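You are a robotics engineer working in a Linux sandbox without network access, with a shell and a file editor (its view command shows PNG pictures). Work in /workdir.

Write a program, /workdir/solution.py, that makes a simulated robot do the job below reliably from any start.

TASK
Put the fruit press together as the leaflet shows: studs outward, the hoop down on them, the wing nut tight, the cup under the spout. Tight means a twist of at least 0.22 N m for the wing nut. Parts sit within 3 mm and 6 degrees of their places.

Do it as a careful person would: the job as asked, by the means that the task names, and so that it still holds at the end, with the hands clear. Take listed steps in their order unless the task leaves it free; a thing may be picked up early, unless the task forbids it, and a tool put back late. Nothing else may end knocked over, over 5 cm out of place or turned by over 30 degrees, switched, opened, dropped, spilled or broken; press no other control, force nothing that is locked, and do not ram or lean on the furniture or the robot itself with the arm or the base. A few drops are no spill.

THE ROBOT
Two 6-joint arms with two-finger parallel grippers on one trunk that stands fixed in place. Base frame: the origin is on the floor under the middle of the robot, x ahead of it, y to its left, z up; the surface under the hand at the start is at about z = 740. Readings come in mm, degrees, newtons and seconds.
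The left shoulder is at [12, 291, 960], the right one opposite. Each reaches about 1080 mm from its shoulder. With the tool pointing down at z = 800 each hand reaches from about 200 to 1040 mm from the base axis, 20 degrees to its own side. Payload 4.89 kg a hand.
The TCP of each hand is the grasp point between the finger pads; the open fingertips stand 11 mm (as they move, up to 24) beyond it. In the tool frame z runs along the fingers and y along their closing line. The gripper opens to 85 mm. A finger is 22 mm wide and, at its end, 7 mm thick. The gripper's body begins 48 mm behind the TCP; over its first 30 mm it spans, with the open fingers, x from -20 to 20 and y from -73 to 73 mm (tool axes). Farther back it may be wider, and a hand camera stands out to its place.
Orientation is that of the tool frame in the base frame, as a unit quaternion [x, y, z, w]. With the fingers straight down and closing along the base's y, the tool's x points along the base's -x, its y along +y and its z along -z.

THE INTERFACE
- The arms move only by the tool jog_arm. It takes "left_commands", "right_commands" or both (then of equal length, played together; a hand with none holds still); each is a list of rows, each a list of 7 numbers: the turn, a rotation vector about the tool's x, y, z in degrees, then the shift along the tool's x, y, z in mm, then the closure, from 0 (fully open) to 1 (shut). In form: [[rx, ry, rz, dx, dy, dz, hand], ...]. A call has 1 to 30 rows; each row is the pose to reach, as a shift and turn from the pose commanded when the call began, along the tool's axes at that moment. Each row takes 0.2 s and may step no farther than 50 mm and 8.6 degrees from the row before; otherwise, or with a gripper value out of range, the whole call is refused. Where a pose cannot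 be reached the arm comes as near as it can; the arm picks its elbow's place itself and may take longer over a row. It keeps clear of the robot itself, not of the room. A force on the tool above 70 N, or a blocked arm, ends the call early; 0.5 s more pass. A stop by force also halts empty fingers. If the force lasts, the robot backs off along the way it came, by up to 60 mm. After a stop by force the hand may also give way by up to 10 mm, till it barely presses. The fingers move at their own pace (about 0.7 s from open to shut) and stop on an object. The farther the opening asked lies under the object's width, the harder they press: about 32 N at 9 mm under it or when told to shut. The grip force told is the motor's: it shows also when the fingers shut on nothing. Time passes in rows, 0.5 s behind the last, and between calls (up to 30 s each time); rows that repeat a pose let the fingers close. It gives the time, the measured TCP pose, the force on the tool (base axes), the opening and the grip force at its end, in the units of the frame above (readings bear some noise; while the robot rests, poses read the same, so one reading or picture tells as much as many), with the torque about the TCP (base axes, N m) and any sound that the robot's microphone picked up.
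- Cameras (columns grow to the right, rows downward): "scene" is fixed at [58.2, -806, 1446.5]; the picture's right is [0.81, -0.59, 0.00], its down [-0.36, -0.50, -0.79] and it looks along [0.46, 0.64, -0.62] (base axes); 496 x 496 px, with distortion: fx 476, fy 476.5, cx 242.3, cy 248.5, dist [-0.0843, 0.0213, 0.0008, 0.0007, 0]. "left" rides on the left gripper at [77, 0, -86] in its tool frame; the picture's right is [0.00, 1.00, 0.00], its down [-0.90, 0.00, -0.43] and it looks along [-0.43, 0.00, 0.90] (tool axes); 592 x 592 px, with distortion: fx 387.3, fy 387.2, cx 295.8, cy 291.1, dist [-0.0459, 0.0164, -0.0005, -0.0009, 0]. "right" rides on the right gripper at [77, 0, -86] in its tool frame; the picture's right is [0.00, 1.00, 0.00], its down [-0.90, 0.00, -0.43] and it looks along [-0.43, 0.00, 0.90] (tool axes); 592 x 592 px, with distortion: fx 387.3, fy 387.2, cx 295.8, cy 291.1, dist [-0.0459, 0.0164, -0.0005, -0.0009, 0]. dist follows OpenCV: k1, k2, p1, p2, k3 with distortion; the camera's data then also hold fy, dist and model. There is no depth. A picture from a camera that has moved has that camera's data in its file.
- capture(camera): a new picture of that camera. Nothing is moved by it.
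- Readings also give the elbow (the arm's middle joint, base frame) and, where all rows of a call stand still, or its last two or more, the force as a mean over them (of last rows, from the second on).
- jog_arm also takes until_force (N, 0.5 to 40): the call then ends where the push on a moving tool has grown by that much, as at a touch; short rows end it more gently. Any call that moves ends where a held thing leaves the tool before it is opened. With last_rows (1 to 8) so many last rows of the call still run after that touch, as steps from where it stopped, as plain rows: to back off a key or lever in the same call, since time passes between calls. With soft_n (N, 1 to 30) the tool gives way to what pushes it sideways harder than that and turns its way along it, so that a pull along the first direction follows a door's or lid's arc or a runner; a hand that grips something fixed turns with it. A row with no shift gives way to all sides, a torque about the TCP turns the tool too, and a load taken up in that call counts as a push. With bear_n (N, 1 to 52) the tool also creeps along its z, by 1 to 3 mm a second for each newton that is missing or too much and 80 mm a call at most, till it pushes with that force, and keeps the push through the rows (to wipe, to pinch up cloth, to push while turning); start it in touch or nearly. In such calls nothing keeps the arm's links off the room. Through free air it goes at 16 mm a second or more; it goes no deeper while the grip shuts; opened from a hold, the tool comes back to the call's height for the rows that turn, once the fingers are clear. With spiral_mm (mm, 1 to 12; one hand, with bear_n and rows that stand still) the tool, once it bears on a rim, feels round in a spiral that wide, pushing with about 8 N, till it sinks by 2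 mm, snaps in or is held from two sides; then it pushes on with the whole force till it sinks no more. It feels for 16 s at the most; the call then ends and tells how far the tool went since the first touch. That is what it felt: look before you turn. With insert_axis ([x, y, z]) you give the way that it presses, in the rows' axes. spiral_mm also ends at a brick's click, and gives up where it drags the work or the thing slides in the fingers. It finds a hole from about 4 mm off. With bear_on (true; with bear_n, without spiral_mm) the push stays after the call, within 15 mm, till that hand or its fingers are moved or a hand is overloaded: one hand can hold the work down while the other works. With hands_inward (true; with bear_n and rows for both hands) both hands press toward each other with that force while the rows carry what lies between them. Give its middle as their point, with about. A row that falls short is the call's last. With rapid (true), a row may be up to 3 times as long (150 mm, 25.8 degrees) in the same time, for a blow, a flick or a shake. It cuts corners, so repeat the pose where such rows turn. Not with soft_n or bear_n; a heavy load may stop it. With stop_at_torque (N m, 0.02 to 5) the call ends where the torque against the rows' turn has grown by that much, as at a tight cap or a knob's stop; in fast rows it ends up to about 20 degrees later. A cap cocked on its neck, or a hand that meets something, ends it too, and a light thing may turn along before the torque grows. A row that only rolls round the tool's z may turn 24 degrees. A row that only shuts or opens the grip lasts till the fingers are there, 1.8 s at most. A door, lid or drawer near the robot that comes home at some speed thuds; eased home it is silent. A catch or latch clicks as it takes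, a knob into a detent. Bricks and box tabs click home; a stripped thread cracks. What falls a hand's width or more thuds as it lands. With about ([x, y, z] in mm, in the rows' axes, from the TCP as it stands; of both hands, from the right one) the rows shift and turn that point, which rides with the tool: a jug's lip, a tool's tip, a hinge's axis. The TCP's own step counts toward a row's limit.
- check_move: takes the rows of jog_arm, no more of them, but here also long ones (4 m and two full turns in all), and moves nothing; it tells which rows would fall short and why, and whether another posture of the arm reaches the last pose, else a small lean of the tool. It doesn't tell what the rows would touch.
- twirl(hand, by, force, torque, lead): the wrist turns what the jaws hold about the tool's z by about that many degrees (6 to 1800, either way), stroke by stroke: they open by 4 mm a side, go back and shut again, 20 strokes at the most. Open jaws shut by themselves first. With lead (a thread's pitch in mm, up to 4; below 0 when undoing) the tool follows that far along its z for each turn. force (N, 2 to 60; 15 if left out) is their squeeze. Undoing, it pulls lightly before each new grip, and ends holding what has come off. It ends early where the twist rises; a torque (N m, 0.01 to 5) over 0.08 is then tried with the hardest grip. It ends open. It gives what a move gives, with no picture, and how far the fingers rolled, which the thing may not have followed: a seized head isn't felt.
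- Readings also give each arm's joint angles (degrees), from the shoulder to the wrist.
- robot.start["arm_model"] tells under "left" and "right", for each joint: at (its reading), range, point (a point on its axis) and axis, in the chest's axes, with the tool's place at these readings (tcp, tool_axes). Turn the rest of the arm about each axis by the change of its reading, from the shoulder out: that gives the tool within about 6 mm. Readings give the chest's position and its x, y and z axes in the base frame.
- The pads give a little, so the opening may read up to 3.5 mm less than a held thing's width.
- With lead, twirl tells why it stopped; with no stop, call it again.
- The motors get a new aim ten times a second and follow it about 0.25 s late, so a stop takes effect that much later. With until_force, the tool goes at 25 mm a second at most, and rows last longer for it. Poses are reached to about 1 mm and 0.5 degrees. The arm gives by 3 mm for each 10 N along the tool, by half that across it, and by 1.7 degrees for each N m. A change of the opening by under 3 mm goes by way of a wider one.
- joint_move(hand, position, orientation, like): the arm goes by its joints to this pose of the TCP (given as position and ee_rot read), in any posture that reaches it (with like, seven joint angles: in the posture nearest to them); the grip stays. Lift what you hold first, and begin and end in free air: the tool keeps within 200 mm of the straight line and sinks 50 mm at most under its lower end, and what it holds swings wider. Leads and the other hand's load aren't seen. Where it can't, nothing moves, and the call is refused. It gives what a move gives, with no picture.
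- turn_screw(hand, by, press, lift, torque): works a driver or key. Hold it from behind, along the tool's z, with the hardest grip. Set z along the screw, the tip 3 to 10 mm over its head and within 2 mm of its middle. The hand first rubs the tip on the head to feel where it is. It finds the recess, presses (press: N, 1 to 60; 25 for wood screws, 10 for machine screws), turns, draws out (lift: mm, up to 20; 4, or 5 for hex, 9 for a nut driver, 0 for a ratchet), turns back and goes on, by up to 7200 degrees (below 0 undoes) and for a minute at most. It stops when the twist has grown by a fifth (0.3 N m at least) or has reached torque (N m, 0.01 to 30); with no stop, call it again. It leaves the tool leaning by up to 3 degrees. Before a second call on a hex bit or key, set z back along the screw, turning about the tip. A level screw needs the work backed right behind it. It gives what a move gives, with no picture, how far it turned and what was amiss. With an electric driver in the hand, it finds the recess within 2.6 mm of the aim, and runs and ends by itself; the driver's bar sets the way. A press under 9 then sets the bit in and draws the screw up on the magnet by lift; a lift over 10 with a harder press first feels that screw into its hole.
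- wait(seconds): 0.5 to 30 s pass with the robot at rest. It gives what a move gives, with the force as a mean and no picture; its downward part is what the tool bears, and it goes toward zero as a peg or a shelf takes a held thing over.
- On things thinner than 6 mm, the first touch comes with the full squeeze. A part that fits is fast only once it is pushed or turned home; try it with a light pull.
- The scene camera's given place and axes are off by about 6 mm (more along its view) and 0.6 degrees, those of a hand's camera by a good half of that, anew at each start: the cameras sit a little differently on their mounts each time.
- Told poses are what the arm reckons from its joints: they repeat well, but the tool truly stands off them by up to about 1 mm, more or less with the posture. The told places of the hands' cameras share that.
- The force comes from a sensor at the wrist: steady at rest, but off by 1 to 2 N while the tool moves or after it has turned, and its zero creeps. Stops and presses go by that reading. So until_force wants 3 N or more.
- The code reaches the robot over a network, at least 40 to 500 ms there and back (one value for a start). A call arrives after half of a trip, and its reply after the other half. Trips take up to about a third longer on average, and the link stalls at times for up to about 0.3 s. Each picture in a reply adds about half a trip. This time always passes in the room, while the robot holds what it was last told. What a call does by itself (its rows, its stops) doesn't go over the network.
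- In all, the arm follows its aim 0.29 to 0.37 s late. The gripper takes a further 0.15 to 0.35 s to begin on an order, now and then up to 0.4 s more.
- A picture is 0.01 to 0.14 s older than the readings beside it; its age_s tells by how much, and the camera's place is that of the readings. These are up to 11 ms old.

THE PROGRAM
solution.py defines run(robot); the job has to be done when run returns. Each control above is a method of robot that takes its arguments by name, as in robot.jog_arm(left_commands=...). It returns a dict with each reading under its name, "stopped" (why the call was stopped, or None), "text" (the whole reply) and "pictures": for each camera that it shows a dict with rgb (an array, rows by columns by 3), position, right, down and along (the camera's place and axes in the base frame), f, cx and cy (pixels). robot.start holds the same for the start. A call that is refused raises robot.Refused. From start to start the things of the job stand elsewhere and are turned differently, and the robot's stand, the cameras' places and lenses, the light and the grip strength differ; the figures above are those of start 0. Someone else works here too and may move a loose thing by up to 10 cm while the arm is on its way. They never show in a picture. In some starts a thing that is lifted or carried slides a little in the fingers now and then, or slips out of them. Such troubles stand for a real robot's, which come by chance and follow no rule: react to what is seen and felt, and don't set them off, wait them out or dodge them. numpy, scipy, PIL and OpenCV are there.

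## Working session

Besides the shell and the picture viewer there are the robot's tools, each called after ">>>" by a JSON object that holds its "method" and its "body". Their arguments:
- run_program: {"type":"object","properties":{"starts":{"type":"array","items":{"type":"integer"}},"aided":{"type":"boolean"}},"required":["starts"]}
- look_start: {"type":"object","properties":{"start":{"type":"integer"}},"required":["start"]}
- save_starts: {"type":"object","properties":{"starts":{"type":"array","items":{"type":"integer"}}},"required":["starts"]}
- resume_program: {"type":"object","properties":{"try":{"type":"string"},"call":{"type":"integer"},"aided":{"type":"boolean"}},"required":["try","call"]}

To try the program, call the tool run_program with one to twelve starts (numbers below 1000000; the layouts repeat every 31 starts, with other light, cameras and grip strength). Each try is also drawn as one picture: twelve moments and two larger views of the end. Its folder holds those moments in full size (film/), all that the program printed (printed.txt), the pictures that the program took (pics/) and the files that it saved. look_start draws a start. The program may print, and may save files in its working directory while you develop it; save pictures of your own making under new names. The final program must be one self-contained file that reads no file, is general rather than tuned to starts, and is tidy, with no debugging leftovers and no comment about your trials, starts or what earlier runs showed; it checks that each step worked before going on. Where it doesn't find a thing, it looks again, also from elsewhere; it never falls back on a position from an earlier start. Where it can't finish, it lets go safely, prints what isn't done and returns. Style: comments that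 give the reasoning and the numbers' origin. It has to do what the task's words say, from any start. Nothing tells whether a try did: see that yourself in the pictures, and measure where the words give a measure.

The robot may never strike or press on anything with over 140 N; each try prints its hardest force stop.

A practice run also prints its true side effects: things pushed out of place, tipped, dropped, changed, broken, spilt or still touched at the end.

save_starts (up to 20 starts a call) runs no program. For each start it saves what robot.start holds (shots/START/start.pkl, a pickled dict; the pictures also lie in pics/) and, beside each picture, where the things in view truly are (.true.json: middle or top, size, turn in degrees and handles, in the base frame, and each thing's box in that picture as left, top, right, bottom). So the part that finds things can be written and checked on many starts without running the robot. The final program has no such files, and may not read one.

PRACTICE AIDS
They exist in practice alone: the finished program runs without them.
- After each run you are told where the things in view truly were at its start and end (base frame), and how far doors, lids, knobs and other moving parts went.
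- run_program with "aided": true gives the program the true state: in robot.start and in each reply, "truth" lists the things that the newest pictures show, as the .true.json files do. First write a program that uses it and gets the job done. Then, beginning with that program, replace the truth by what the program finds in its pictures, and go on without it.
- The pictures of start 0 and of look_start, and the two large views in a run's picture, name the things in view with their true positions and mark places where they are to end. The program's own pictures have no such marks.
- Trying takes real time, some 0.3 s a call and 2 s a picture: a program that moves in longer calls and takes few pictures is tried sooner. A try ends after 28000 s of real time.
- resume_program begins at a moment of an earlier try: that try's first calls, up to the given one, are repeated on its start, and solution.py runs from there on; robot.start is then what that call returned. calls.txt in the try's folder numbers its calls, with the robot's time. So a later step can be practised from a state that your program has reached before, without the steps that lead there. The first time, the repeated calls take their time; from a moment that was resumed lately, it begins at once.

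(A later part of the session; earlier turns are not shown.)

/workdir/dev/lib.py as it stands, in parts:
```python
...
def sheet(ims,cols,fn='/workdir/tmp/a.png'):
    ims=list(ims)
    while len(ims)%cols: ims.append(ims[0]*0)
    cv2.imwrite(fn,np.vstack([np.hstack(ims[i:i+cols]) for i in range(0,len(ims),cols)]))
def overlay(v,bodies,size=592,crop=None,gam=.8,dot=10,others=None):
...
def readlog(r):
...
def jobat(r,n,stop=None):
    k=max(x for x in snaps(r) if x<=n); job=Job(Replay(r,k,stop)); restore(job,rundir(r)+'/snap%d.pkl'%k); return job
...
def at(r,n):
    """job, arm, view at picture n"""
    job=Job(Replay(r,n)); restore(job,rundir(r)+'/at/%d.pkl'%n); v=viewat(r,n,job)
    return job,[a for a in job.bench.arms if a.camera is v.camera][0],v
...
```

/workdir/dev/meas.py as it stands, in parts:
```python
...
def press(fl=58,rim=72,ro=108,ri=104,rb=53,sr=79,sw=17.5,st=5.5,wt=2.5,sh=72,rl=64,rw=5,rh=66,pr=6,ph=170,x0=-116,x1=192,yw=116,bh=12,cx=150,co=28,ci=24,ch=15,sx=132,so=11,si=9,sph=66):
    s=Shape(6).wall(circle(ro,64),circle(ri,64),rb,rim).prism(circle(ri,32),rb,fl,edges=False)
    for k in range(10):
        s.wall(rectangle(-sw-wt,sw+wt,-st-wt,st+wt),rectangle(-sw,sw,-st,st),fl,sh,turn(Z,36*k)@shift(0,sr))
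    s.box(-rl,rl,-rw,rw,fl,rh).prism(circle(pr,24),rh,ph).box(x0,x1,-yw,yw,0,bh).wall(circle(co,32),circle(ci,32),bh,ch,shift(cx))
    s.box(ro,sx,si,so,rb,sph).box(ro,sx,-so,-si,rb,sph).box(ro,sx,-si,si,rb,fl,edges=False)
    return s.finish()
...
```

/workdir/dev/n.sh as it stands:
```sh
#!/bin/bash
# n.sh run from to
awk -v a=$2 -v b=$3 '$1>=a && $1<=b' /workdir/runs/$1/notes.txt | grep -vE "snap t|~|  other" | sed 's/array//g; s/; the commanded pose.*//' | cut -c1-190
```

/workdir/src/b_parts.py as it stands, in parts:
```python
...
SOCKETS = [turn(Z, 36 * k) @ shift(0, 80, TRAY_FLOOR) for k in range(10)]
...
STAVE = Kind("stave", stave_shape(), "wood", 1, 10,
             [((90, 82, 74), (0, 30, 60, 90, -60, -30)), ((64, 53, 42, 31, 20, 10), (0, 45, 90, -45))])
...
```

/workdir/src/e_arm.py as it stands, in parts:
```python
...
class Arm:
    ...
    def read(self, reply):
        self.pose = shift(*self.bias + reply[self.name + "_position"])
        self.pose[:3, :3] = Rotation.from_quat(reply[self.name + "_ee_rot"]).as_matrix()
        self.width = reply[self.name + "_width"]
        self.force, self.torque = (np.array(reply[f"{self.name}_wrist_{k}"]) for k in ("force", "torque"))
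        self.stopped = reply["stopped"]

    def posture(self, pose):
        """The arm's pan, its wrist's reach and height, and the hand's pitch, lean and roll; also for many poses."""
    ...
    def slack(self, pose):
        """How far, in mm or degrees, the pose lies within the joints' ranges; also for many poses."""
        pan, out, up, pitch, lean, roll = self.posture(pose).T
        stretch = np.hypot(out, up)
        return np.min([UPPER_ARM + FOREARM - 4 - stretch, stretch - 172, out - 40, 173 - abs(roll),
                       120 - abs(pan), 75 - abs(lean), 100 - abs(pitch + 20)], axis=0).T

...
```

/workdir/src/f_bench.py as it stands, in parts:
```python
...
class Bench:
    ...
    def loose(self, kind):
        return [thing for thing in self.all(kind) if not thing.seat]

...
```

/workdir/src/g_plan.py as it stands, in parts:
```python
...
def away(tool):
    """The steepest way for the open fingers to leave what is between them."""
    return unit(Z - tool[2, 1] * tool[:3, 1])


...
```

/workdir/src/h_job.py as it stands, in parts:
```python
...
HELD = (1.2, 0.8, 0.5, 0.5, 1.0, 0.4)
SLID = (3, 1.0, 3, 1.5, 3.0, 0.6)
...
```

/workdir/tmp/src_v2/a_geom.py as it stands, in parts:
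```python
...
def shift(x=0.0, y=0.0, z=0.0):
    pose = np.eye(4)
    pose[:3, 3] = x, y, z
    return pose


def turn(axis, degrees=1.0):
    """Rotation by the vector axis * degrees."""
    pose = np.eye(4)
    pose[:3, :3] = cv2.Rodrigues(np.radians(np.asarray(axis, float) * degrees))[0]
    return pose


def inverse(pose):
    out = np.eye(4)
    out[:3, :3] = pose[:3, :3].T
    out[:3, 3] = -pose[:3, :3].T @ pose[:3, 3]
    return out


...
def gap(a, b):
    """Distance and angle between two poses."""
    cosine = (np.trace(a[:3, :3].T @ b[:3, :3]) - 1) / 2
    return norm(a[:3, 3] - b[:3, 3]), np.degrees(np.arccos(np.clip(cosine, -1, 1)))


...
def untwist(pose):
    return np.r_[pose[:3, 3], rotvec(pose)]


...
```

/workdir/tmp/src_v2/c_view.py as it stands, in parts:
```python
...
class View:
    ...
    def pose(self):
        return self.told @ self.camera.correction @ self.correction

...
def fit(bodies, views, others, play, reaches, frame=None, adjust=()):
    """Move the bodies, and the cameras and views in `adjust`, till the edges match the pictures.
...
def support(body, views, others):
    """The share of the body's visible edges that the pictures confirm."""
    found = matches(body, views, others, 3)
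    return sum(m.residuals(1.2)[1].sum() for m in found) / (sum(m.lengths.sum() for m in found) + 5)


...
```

View /workdir/tmp/a.png

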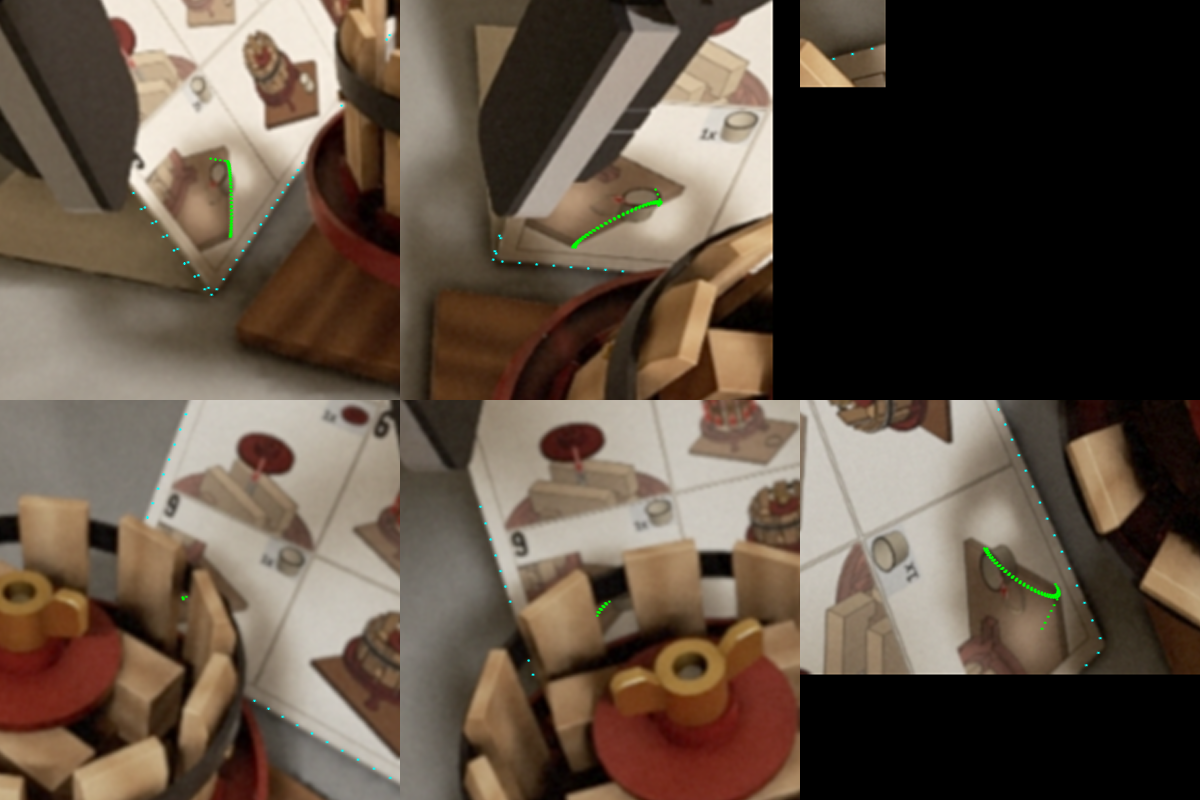

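```bash
cd /workdir; dev/n.sh 030_start183 155 300 | grep -vE "  press|peck|width|  load" | cut -c1-170; cat > tmp/t.py <<'EOF'
exec(open('/workdir/dev/lib.py').read())
r='030_start183'; L=readlog(r)
for n in range(519,530): print(n,L[n][0],L[n][2]['right_position'],L[n][2]['right_width'],L[n][2]['right_wrist_force'],L[n][2]['stopped'] and L[n][2]['stopped'][:30],[l for l in L[n][2]['text'].split('\n') if 'sound' in l or 'thud' in l])
ims=[]
for n in (520,529,531,535,542,544,546,548):
    job,a,v=at(r,n); nx=at(r,{531:538,535:538,542:544,544:546,546:548}.get(n,n))[0] if n not in (531,535) else jobat(r,535)
    st=nx.bench.loose(STAVE)
    ims.append(overlay(v,st,400,(*st[0].centre,130 if n<535 else 70),others=nx.bench.things))
sheet(ims,4)
EOF
python tmp/t.py
```

```text
155   sits [0 0 -0.1 -0.2 0 -0.1] 0.91 0.00
159 pick right pressure plate 32 tilt 0 [0.3 1] 0.71 0.00
164 TROUBLE the fingers missed the pressure plate
175 gone pressure plate [604.4 65.8 749] 0.03
175 gather [('pressure plate', ([579.,  16., 749.]), ([0., 0., 1.]), 0.84)] missing []
180 pick right pressure plate 32 tilt 0 [-0.1 0.4] 0.70 0.00
195   sits [0.3 0.3 0.2 -0.1 0.4 0.3] 0.72 0.00
203 studied [751.4 374.6 752.5] [-6.5 -7.6 0] 0.83 0.53
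216 gone stave [769.8 380.7 749.3] 0.40
216 gather [('stave', ([753., 371., 747.]), ([-0. , -1. ,  0.1]), 0.88)] missing []
222 studied [752.9 371 746.8] [-0.3 -9.9 1.1] 0.92 1.86
246 studied [731.5 385.7 756.5] [10 0 0] 0.78 5.38
249 pick left stave 9.80 tilt 45 [-0.4 -0.3] 0.82 4.38
265   sits [-0.8 0.2 0.3 0.1 0.5 0.1] 0.80 4.11
268 pick left stave 31.40 tilt 39 [93.3 39] 0.76 0.17
271 pick right stave 9.80 tilt 15 [-0.2 0.8] 0.54 3.91
277 STOPPED stopped in row 17 (right hand): the held thing left the tool
277 TROUBLE the right arm stopped short: stopped in row 17 (right hand): the held thing left the tool
283 gather [('stave', ([648.,  39., 753.]), ([ 0.1, -1. ,  0.2]), 0.85)] missing []
287 pick left stave 9.80 tilt 30 [-4.9 -4.9] 0.08 6.03
287 TROUBLE the stave is not where it was
293 gather [('stave', ([707., 377., 748.]), ([0., 1., 0.]), 0.8)] missing []
295 pick left stave 31.40 tilt 39 [-0.5 0.1] 0.83 1.61
519 jog_arm [598.7, -336.7, 830.6] 32.1 [-0.6, -7.4, -6.2] None []Traceback (most recent call last):
  File "/workdir/tmp/t.py", line 3, in <module>
    for n in range(519,530): print(n,L[n][0],L[n][2]['right_position'],L[n][2]['right_width'],L[n][2]['right_wrist_force'],L[n][2]['stopped'] and L[n][2]['stopped'][:30],[l for l in L[n][2]['text'].split('\n') if 'sound' in l or 'thud' in l])
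                                             ~~~~~~~^^^^^^^^^^^^^^^^^^
KeyError: 'right_position'
```

View /workdir/tmp/a.png

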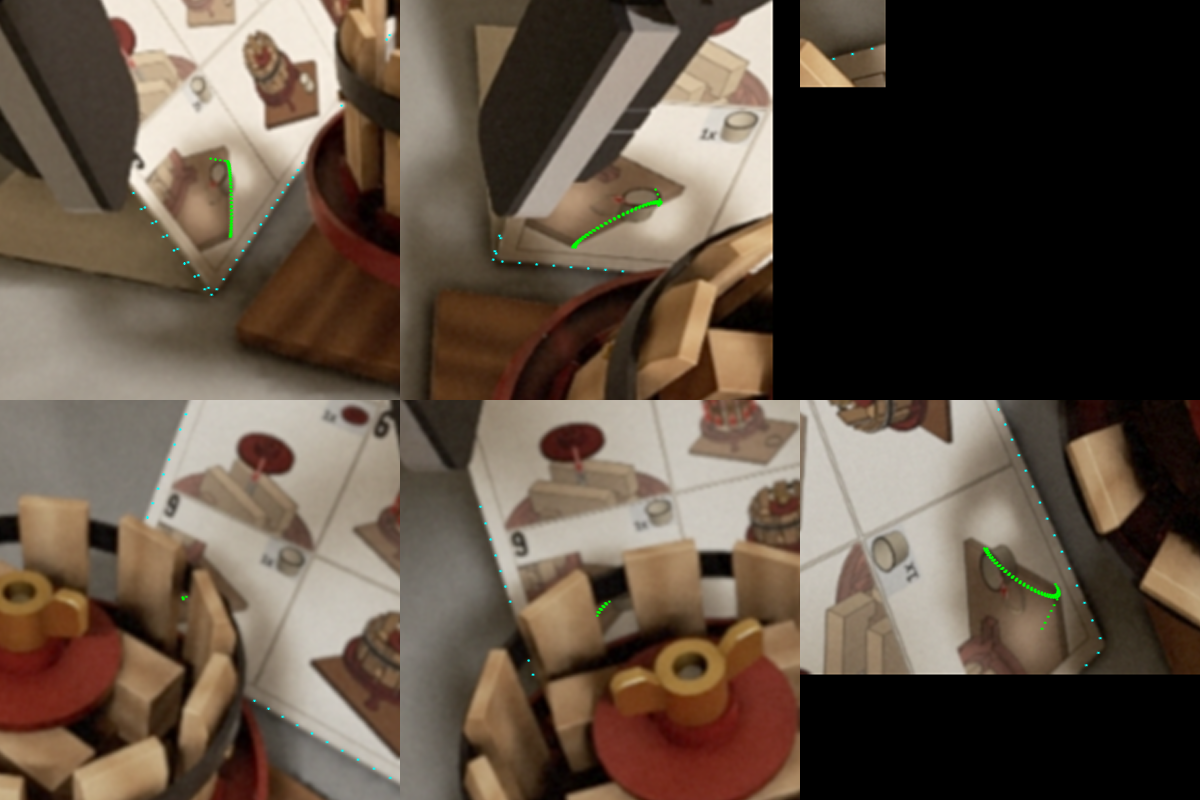

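```bash
cd /workdir; cat > tmp/t.py <<'EOF'
exec(open('/workdir/dev/lib.py').read())
r='030_start183'; L=readlog(r)
for n in range(519,529):
  if L[n][0]!='capture': print(n,L[n][2]['right_position'],L[n][2]['right_width'],L[n][2]['right_wrist_force'],L[n][2]['stopped'] and L[n][2]['stopped'][:30],[l for l in L[n][2]['text'].split('\n') if 'sound' in l or 'thud' in l])
ims=[]
for n in (505,511,520,529,535,542,544,548):
    job,a,v=at(r,n); nx=job if n in (511,520,529) else jobat(r,n)
    st=nx.bench.loose(STAVE)
    ims.append(overlay(v,st,350,(*st[0].centre,130 if n==529 else 70),others=nx.bench.things))
sheet(ims,4)
EOF
python tmp/t.py && echo ok
```

```text
519 [598.7, -336.7, 830.6] 32.1 [-0.6, -7.4, -6.2] None []
521 [600.1, -336.7, 819.7] 32.1 [-1.2, -7.1, -4.9] None []
522 [599.2, -336.5, 800.5] 32.1 [0.5, 0.2, 1.4] stopped in row 18 (right hand) []
523 [599.1, -336.5, 800.5] 38.9 [0.3, 0.1, -0.2] None ['heard: thud']
524 [599.4, -336.4, 850.3] 38.9 [0.7, -0.1, -1.2] None []
525 [599.4, -336.4, 850.2] 85.3 [0.2, -0.5, -0.9] None []
526 [618.9, -327.2, 924.5] 85.3 [-1.4, 1.9, 0.0] None []
527 [616.2, -327.2, 929.8] 85.3 [-1.2, 3.2, 0.9] None []
528 [616.9, -326.4, 890.6] 85.3 [-1.6, 3.2, 0.9] None []
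ok
```

View /workdir/tmp/a.png

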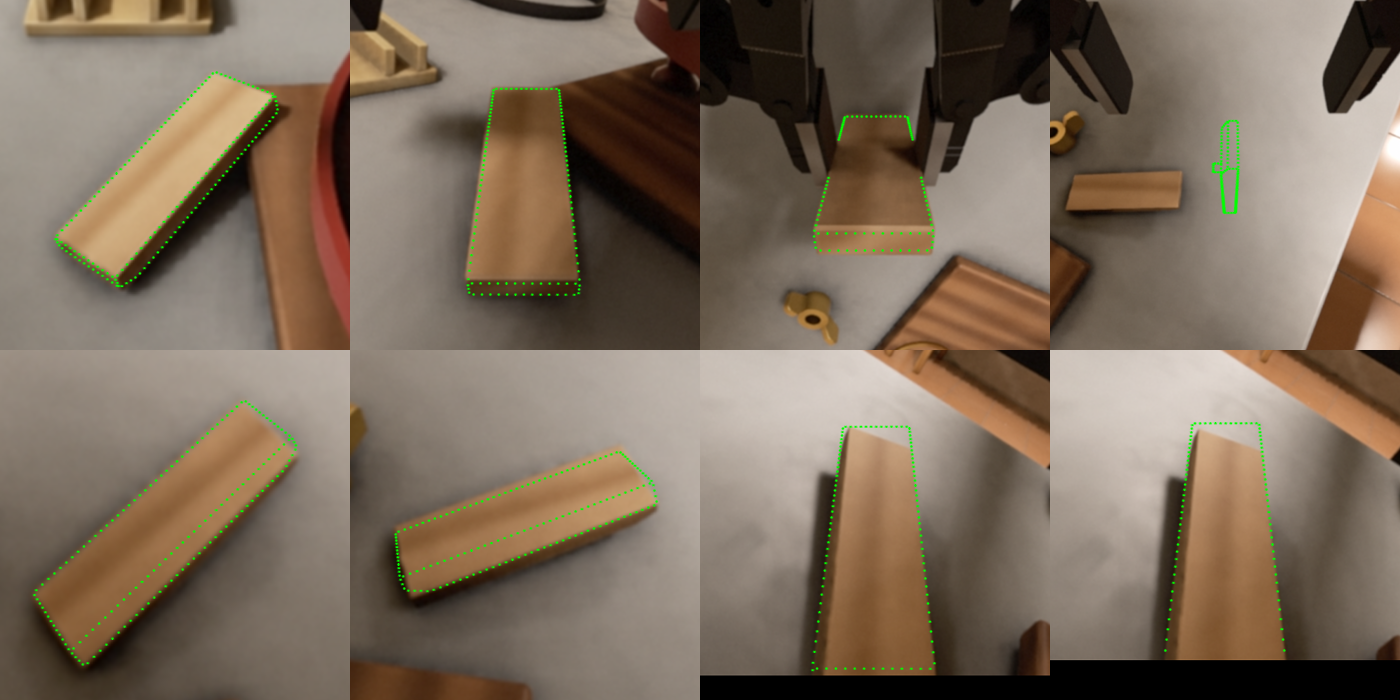

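```bash
cd /workdir; dev/n.sh 030_start176 178 305 | cut -c1-100| awk '/peck/{printf "(%s,%s:%s %s %s) ",$3,$4,$5,$6,$7; next} {print}'; echo; echo; dev/n.sh 030_start178 350 475 | cut -c1-100 | awk '/peck/{printf "(%s,%s:%s %s %s) ",$3,$4,$5,$6,$7; next} {print}'; grep -E "~tq|stroke|torque" runs/030_start175/notes.txt | tail -28 | cut -c1-130 | awk '/~tq/{printf "%s/%s ",$3,$4; next}{print}'
```

```text
179 pick left stave 9.80 tilt 0 [-0.4 0.3] 0.69 5.03
183   width 9.90 9.80
188   press [0.9 -0.4 0.3 0.1 0 0.1] 0.75
188   load [-0.5 0 0.2 -0.2 1.2 0] 0.74 0.74 
(0,0:[-0.3 0.4 17]) (1,0:[-0.2 0.5 17.1]) (-1,0:[-0.4 0 17]) 203   press [0.1 0.3 0.1 0 0 0] 0.75
203   load [-0.2 0.4 0 0.1 0.6 0] 0.77 0.77 
(0,0:[0.3 0 17]) (1,0:[-0.3 0.1 17.3]) (-1,0:[0.3 -0.1 17.1]) (0,1:[-0.7 0.4 17.1]) (0,-1:[-0.1 0.3 18.1]) 226   press [-0.1 -0.1 -0.1 0 0 0] 0.74
226   load [-0.7 -0.1 0 0 0.2 0] 0.77 0.77 
(0,0:[-0.5 0.2 17.1]) (1,0:[0.2 0.4 17.2]) (-1,0:[-0.5 0 16.9]) (0,1:[-0.6 0 17.2]) (0,-1:[0.5 -0.2 17]) (1,1:[0.1 -0.4 18]) (-1,-1:[0.2 0.2 16.8]) (1,-1:[-0.1 0.1 17]) (-1,1:[-0.8 0.5 17]) (2,0:[0 -0.4 17.1]) (-2,0:[-0.3 0.4 17]) 272 TROUBLE the stave does not go in
289 pick right stave 9.80 tilt 0 [1.2 0.9] 0.82 6.36
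293   width 9.90 9.80
297   press [-0.7 0.9 0.1 0 0 -0.2] 0.71
297   load [0.2 0.1 0.1 -0.2 -0.1 0] 0.83 0.83 
(0,0:[-0.2 0.2 -0.5]) 304   press [0.2 -0.4 0 0 -0.1 0] 0.72
304   sits [-0.3 0.4 0.2 0.1 0.5 -0.3] 0.78 3.35


353   width 10.00 9.80
358   press [-0.2 -0.4 0.2 0 0 0.1] 0.58
358   load [0.5 -0.5 0.1 0 -0.1 0.1] 0.47 0.47 
(0,0:[0.2 0.2 17.6]) (1,0:[-0.3 -0.3 17.7]) (-1,0:[-0.9 0.3 17.5]) 373   press [0.2 0.1 -0.2 0 0 0] 0.60
373   load [0.2 -0.1 0 0 -0.1 0] 0.48 0.48 
(0,0:[0.3 0.2 17.8]) (1,0:[-0.2 -0.1 18]) (-1,0:[-0.6 -0.2 17.8]) (0,1:[0.3 -0.1 17.7]) (0,-1:[0.4 -0.7 17.8]) 396   press [0 0 0.1 0 0 0] 0.62
396   load [-0.1 -0.2 0 0 -0.1 0] 0.46 0.46 
(0,0:[-0.3 0 17.7]) (1,0:[0 0.5 17.6]) (-1,0:[0.1 -0.1 17.6]) (0,1:[0 -0.3 17.7]) (0,-1:[0 0.4 17.8]) (1,1:[-0.6 0.3 17.6]) (-1,-1:[0.1 0 17.6]) (1,-1:[-0.2 0.1 17.8]) (-1,1:[-0.2 0 17.4]) (2,0:[0.2 0 17.6]) (-2,0:[0 0.1 17.7]) 442 TROUBLE the stave does not go in
458 pick left stave 9.80 tilt 0 [0.3 0.4] 0.76 6.62
462   width 10.00 9.80
467   press [-0.2 -0.2 0.1 0 0 0] 0.70
467   load [0.5 0 -0.1 0.3 0.2 0] 0.69 0.69 
(0,0:[-0.1 0 -0.5]) 475   press [0 0.1 -0.4 0 0.1 -0.1] 0.67
475   sits [-0.5 -0.1 0 -0.2 0.1 -0.8] 0.65 2.96
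-0.08/110.67 -0.09/109.20 0.00/107.51 -0.11/106.11 -0.04/104.66 -0.12/103.11 -0.21/101.77 -0.14/99.97 -0.08/98.75 -0.03/97.39 0.10/96.05 0.22/94.70 0.28/93.18 0.28/91.88 0.28/90.18 0.21/88.43 0.19/87.27 0.17/85.60 0.17/84.22 0.15/82.31 0.18/81.10 0.19/79.70 0.17/78.02 0.21/76.92 0.30/75.21 0.71/73.79 658   stroke 35 None 0.71 [2.5 4.7 -1.6] 73.79
659   torque 0.72
```

```bash
cd /workdir; cat > tmp/t.py <<'EOF'
exec(open('/workdir/dev/lib.py').read())
ims=[]
for r,n,e in (('030_start176',226,272),('030_start178',396,442)):
    job,a,v=at(r,n); b=job.bench; L=readlog(r)
    print(r,a.name,a.posture(a.pose),a.slack(a.pose),untwist(a.hold),(inverse(b.press.pose)@a.load.pose)[:3,3],a.bias,untwist(a.camera.correction))
    ims.append(overlay(v,[a.load,b.press],700,(*a.load.pose[:3,3],60),others=b.things))
    S=min(SOCKETS,key=lambda s:gap(b.press.pose@s,a.load.pose)[0])
    for k in range(n+1,e):
        if L[k][2]['stopped']:
            a.read(L[k][2]); print(k,untwist(inverse(b.press.pose@S)@a.pose@a.hold).round(1),((b.press.pose@S)[:3,:3].T@a.force).round(1),((b.press.pose@S)[:3,:3].T@a.torque).round(2))
sheet(ims,2)
EOF
python tmp/t.py && echo ok
```

```text
030_start176 left [-28.07 702.77 210.56  -1.01  -1.39 -62.56] 73.60723132045348 [   3.3     0.16   95.34   -0.03 -178.2    -0.22] [-0.68 80.46 94.18] [-0.85 -0.68  0.43] [ 2.19  4.28 -2.62 -0.06 -0.25 -0.17]
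229 [ 0.8  0.4 17.   0.5 -0.3 -0. ] [-0.6 -0.5  1.3] [ 0.05 -0.1   0.  ]
233 [ 1.5  0.1 17.1 -0.1 -0.2 -0. ] [0.1 0.3 0.7] [-0.04 -0.    0.  ]
237 [-0.1 -0.5 16.8 -0.1 -0.2 -0. ] [0.1 0.1 2. ] [-0.    0.01  0.01]
241 [ 1.   0.4 17.1 -0.1 -0.2 -0. ] [-0.9 -0.7  0.6] [ 0.04 -0.12  0.02]
245 [ 0.9 -0.4 16.9 -0.  -0.1 -0. ] [-0.1  0.9  0.6] [-0.12 -0.01  0.  ]
249 [ 3.   1.7 17.9  0.3 -0.6 -0. ] [ 0.  -0.1  0.4] [ 0.01  0.04 -0.  ]
253 [-0.3 -0.6 16.7  0.1 -0.2 -0. ] [-0.2  0.6  0.6] [-0.03 -0.04  0.01]
257 [ 1.4 -0.8 16.9  0.1  0.  -0.3] [ 0.6 -0.6  0.8] [0.08 0.05 0.02]
261 [-0.7  0.3 16.9 -0.  -0.1 -0.2] [ 0.  -0.2  0.5] [-0.01 -0.01 -0.01]
265 [ 3.1  0.  17.  -0.  -0.1  0.3] [0.3 1.1 1. ] [-0.15  0.02  0.  ]
269 [-0.9  0.3 16.9  0.3 -0.6 -0.3] [ 0.2 -0.5  0.6] [0.08 0.02 0.02]
030_start178 left [-33.28 743.48 226.06  17.26  25.14 -52.92] 36.11466549550039 [ -46.41   -0.67  103.72 -173.73    0.09  -46.84] [ -0.57 -79.7   93.96] [0.31 1.14 0.38] [-2.98  1.23  2.43 -0.07  0.11 -0.13]
399 [-0.1 -0.9 17.8 -0.5 -0.  -0.2] [-0.2 -0.1  0.6] [-0.02 -0.04  0.02]
403 [ 1.1 -0.5 17.6 -0.2  0.2 -0.1] [0.1 0.1 0.5] [-0.04  0.01 -0.02]
407 [-0.7 -0.2 17.7  0.1 -0.3 -0. ] [0.1 0.3 0.7] [-0.05  0.02 -0.02]
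411 [ 0.1  1.1 17.8  0.1 -0.3  0.5] [ 0.7 -0.2  0.4] [-0.03  0.05  0.03]
415 [-0.  -1.5 17.8 -0.2  0.2 -0.1] [ 0.1 -0.1  0.2] [ 0.01 -0.03  0.01]
419 [ 0.9  1.1 17.6 -0.2  0.2 -0.1] [0.4 0.2 0.2] [-0.05  0.04 -0.02]
423 [-0.6 -1.2 17.7  0.1 -0.3 -0. ] [0.3 0.4 0.7] [-0.01 -0.02 -0.04]
427 [ 1.5 -0.9 17.9  0.1 -0.3 -0. ] [ 0.4 -0.1  0.2] [-0.03  0.03  0.03]
431 [-1.4  0.7 17.4 -0.2  0.2 -0.1] [-0.1  0.1  0.9] [-0.02 -0.07  0.01]
435 [ 2.4 -0.6 17.7 -0.1 -0.3 -0.1] [0.  0.6 0.7] [-0.04 -0.04 -0.03]
439 [-1.8 -0.7 17.8 -0.2 -0.1 -0.2] [0.1 0.1 0.4] [-0.02 -0.02  0.  ]
ok
```

View /workdir/tmp/a.png

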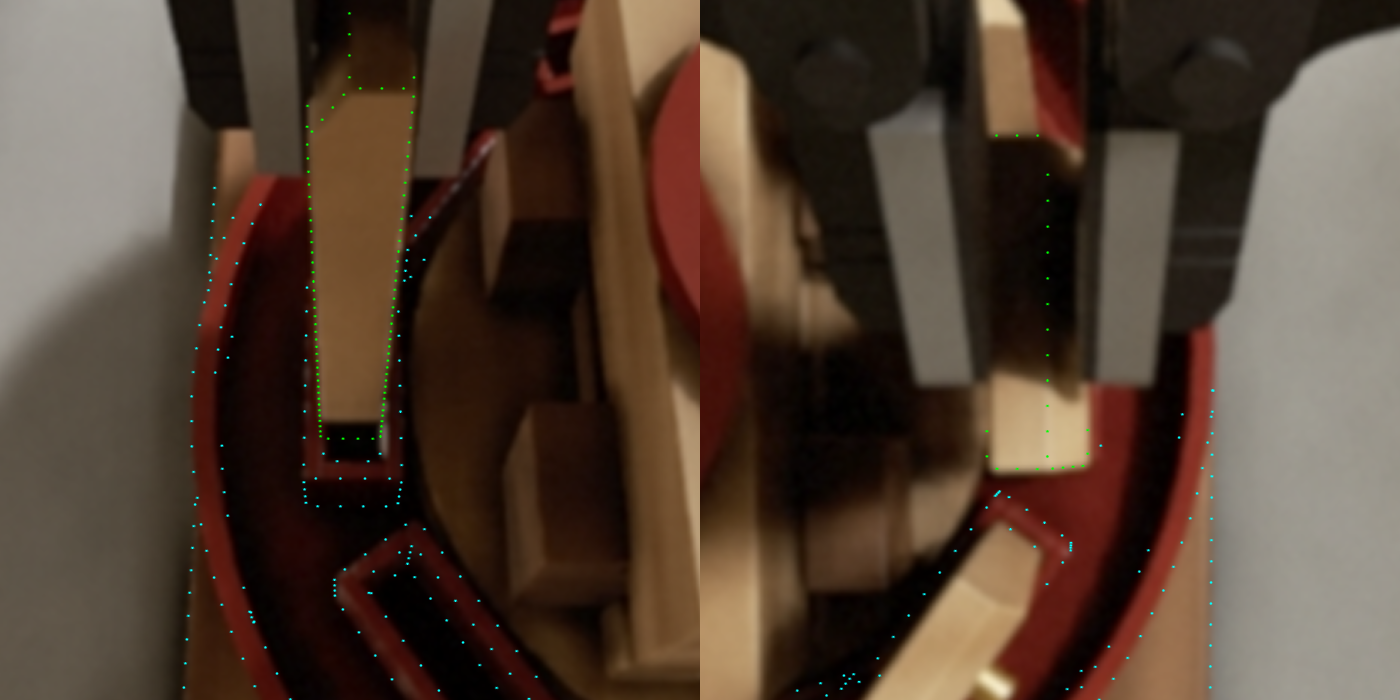

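```bash
cd /workdir; cat > tmp/t.py <<'EOF'
exec(open('/workdir/dev/lib.py').read())
ims=[]
for r,n,e in (('030_start176',188,272),('030_start176',226,272),('030_start178',396,442)):
    job,arm,view=at(r,n); b=job.bench
    thing, things, up = arm.load, b.things, away(arm.pose)
    pivot, before = arm.pose @ shift(z=15), arm.pose @ arm.hold
    pivot[:3, 0], pivot[:3, 2] = np.cross(pivot[:3, 1], up), up
    felt=n!=188
    for drop,swung,play,reach in [(0, 0, HELD, 6)] + [(0, swung, SLID, 12) for swung in (0, 4, -4, 9, -9)]+[(0,s,HELD,4) for s in (2,-2,3.5,-3.5)]:
        thing.pose = pivot @ shift(z=-drop) @ turn(Y, swung) @ inverse(pivot) @ before
        fit([thing], [view], things, (*play[:2], 0.1, *play[3:]) if felt else play, (reach, 4, 3), pivot)
        print(n,swung,reach,untwist(inverse(pivot) @ thing.pose @ inverse(before) @ pivot).round(1),round(support(thing, [view], things),3),(inverse(before)@thing.pose)[:3,3].round(1))
EOF
python tmp/t.py
```

```text
188 0 6 [-0.5 -0.   0.2 -0.2  1.2  0. ] 0.756 [-2.2 -0.3  0.2]
188 0 12 [-1.6  0.   3.2 -0.3 -0.7  0. ] 0.842 [-0.6 -0.4  3.2]
188 4 12 [-1.3  0.   0.4 -0.2  2.6  0. ] 0.752 [-4.9 -0.3  0.5]
188 -4 12 [-1.7  0.1  3.4 -0.3 -0.8  0. ] 0.843 [-0.6 -0.4  3.4]
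188 9 12 [ 0.4 -0.   2.5 -0.1  6.3  0. ] 0.66 [-8.5 -0.2  3. ]
188 -9 12 [-2.8  0.1  0.3 -0.3 -2.4  0. ] 0.761 [ 0.6 -0.4  0.4]
188 2 4 [-1.   0.   0.  -0.2  2.5  0. ] 0.749 [-4.6 -0.3  0.1]
188 -2 4 [-0.1 -0.   0.4 -0.2 -0.3  0. ] 0.791 [ 0.3 -0.3  0.4]
188 3.5 4 [-1.   0.  -0.1 -0.2  2.8  0. ] 0.748 [-5.  -0.3  0. ]
188 -3.5 4 [-2.2  0.  -0.  -0.3 -2.   0. ] 0.762 [ 0.7 -0.4  0. ]
226 0 6 [-0.7 -0.1  0.   0.   0.2  0. ] 0.776 [-1.  -0.1  0. ]
226 0 12 [-0.8 -0.1  0.   0.   0.4  0. ] 0.772 [-1.4 -0.1  0. ]
226 4 12 [-1.5 -0.1 -0.  -0.   1.8  0. ] 0.747 [-4.  -0.1  0.1]
226 -4 12 [-1.8 -0.1  0.  -0.  -3.6  0. ] 0.749 [ 3.3 -0.2  0.1]
226 9 12 [ 1.3 -0.2  0.   0.   6.3  0. ] 0.647 [-7.6 -0.1  0.6]
226 -9 12 [-2.2 -0.1  0.  -0.1 -4.   0. ] 0.757 [ 3.4 -0.2  0.1]
226 2 4 [-1.4 -0.1 -0.  -0.   1.6  0. ] 0.752 [-3.7 -0.1  0. ]
226 -2 4 [ 0.3 -0.2  0.  -0.  -1.9  0. ] 0.781 [ 3.  -0.2  0. ]
226 3.5 4 [-0.3 -0.2 -0.   0.   2.9  0. ] 0.69 [-4.4 -0.1  0.1]
226 -3.5 4 [ 0.2 -0.2  0.   0.  -2.1  0. ] 0.781 [ 3.2 -0.2  0. ]
396 0 6 [-0.1 -0.2  0.   0.  -0.1  0. ] 0.463 [ 0.   0.1 -0. ]
396 0 12 [-0.2 -0.2  0.   0.1 -0.5  0. ] 0.463 [-0.6  0.1 -0. ]
396 4 12 [0.2 0.2 0.  0.  2.9 0. ] 0.449 [ 4.8 -0.2  0.4]
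396 -4 12 [-0.4 -0.2  0.   0.1 -3.1 -0. ] 0.463 [-4.9  0.1 -0.1]
396 9 12 [ 0.9 -0.2 -0.   0.3  9.7  0. ] 0.205 [15.9 -0.4  2.2]
396 -9 12 [-0.8 -0.3  0.   0.1 -7.1 -0. ] 0.429 [-11.6   0.2   0.2]
396 2 4 [ 0.  -0.1  0.   0.   1.8  0. ] 0.453 [3.2 0.1 0.2]
396 -2 4 [-0.3 -0.2  0.   0.  -1.9  0. ] 0.466 [-3.1  0.2 -0.1]
396 3.5 4 [ 0.2 -0.1  0.   0.   2.9  0. ] 0.468 [4.8 0.  0.4]
396 -3.5 4 [-0.4 -0.2  0.   0.  -3.4  0. ] 0.462 [-5.4  0.2 -0.1]
```

```bash
cd /workdir; cat runs/0[123]*_start*/notes.txt | awk '/ pick /{if(n>1)print k,w,"t"t,"round",r,"n",n,"last",x,y,z; k=$4; w=$(NF-6); t=$(NF-4); n=0; r=0} /  load/{r++} /  peck/{n++; x=$3;y=$4;z=$7}' | sort | awk '{printf "%s %s r%s n%s (%s,%s)%s; ",$1,$3,$5,$7,$9,$10,($11+0>6?"X":"")}'; echo; cat runs/0[123]*_start*/notes.txt | grep -c "  sits"
```

```text
[0 t[0 r1 n2 (1,0); cup t0 r2 n3 (1,0); cup t15 r1 n3 (-1,0); cup t15 r1 n3 (-1,0); cup t15 r2 n3 (-1,0); cup t15 r2 n3 (-1,0); cup t15 r2 n3 (-1,0); cup t15 r2 n8 (0,-1); cup t15 r3 n12 (-1,-1); cup t15 r3 n14 (-2,0); cup t15 r3 n16 (-2,0); cup t15 r3 n16 (1,-1)X; cup t15 r3 n16 (1,-1)X; cup t15 r3 n17 (2,0)X; cup t15 r3 n18 (-2,0); cup t15 r3 n19 (-2,0); cup t15 r3 n19 (-2,0); cup t15 r3 n19 (-2,0); cup t15 r3 n19 (-2,0); cup t15 r3 n6 (0,0); cup t15 r3 n7 (0,0)X; cup t15 r3 n7 (0,0)X; cup t15 r3 n7 (0,0); cup t15 r3 n9 (0,0)X; cup t15 r3 n9 (0,0)X; cup t15 r1 n2 (1,0); cup t15 r1 n2 (2,0); cup t15 r3 n10 (1,0); cup t15 r3 n19 (-2,0); plain t0 r1 n3 (-1,0); plain t0 r3 n19 (-2,0)X; plain t0 r3 n19 (-2,0)X; plain t0 r3 n19 (-2,0); plain t0 r3 n19 (-2,0); plain t0 r3 n19 (-2,0)X; plain t0 r3 n19 (-2,0)X; stave t30 r1 n3 (-1,0); stave t30 r1 n5 (0,-1); stave t30 r2 n8 (0,-1); stave t30 r2 n8 (0,-1); stave t30 r2 n8 (0,-1); stave t30 r2 n8 (0,-1); stave t30 r2 n8 (0,-1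); stave t44 r3 n13 (0,-1); stave t45 r1 n2 (1,0); stave t0 r1 n2 (1,0); stave t0 r1 n2 (1,0); stave t0 r1 n2 (1,0); stave t0 r1 n2 (1,0); stave t0 r1 n2 (1,0); stave t0 r1 n2 (1,0); stave t0 r1 n2 (1,0); stave t0 r1 n2 (1,0); stave t0 r1 n2 (1,0); stave t0 r2 n2 (0,0); stave t0 r2 n2 (0,0); stave t0 r2 n4 (0,0); stave t0 r2 n4 (0,0); stave t0 r2 n4 (0,0); stave t0 r3 n19 (-2,0)X; stave t0 r3 n19 (-2,0)X; stave t0 r3 n19 (-2,0)X; stave t0 r3 n9 (0,0); stave t0 r3 n9 (0,0); stave t0 r3 n9 (0,0); stave t15 r1 n2 (1,0); stave t15 r1 n2 (1,0); stave t15 r1 n2 (1,0); stave t15 r1 n3 (-1,0); stave t15 r2 n11 (-2,0)X; stave t15 r2 n22 (-2,0)X; stave t15 r2 n4 (0,0); stave t15 r2 n4 (0,0); stave t30 r3 n19 (-2,0)X; stave t45 r1 n3 (-1,0); stave t45 r1 n3 (-1,0); 
799
```

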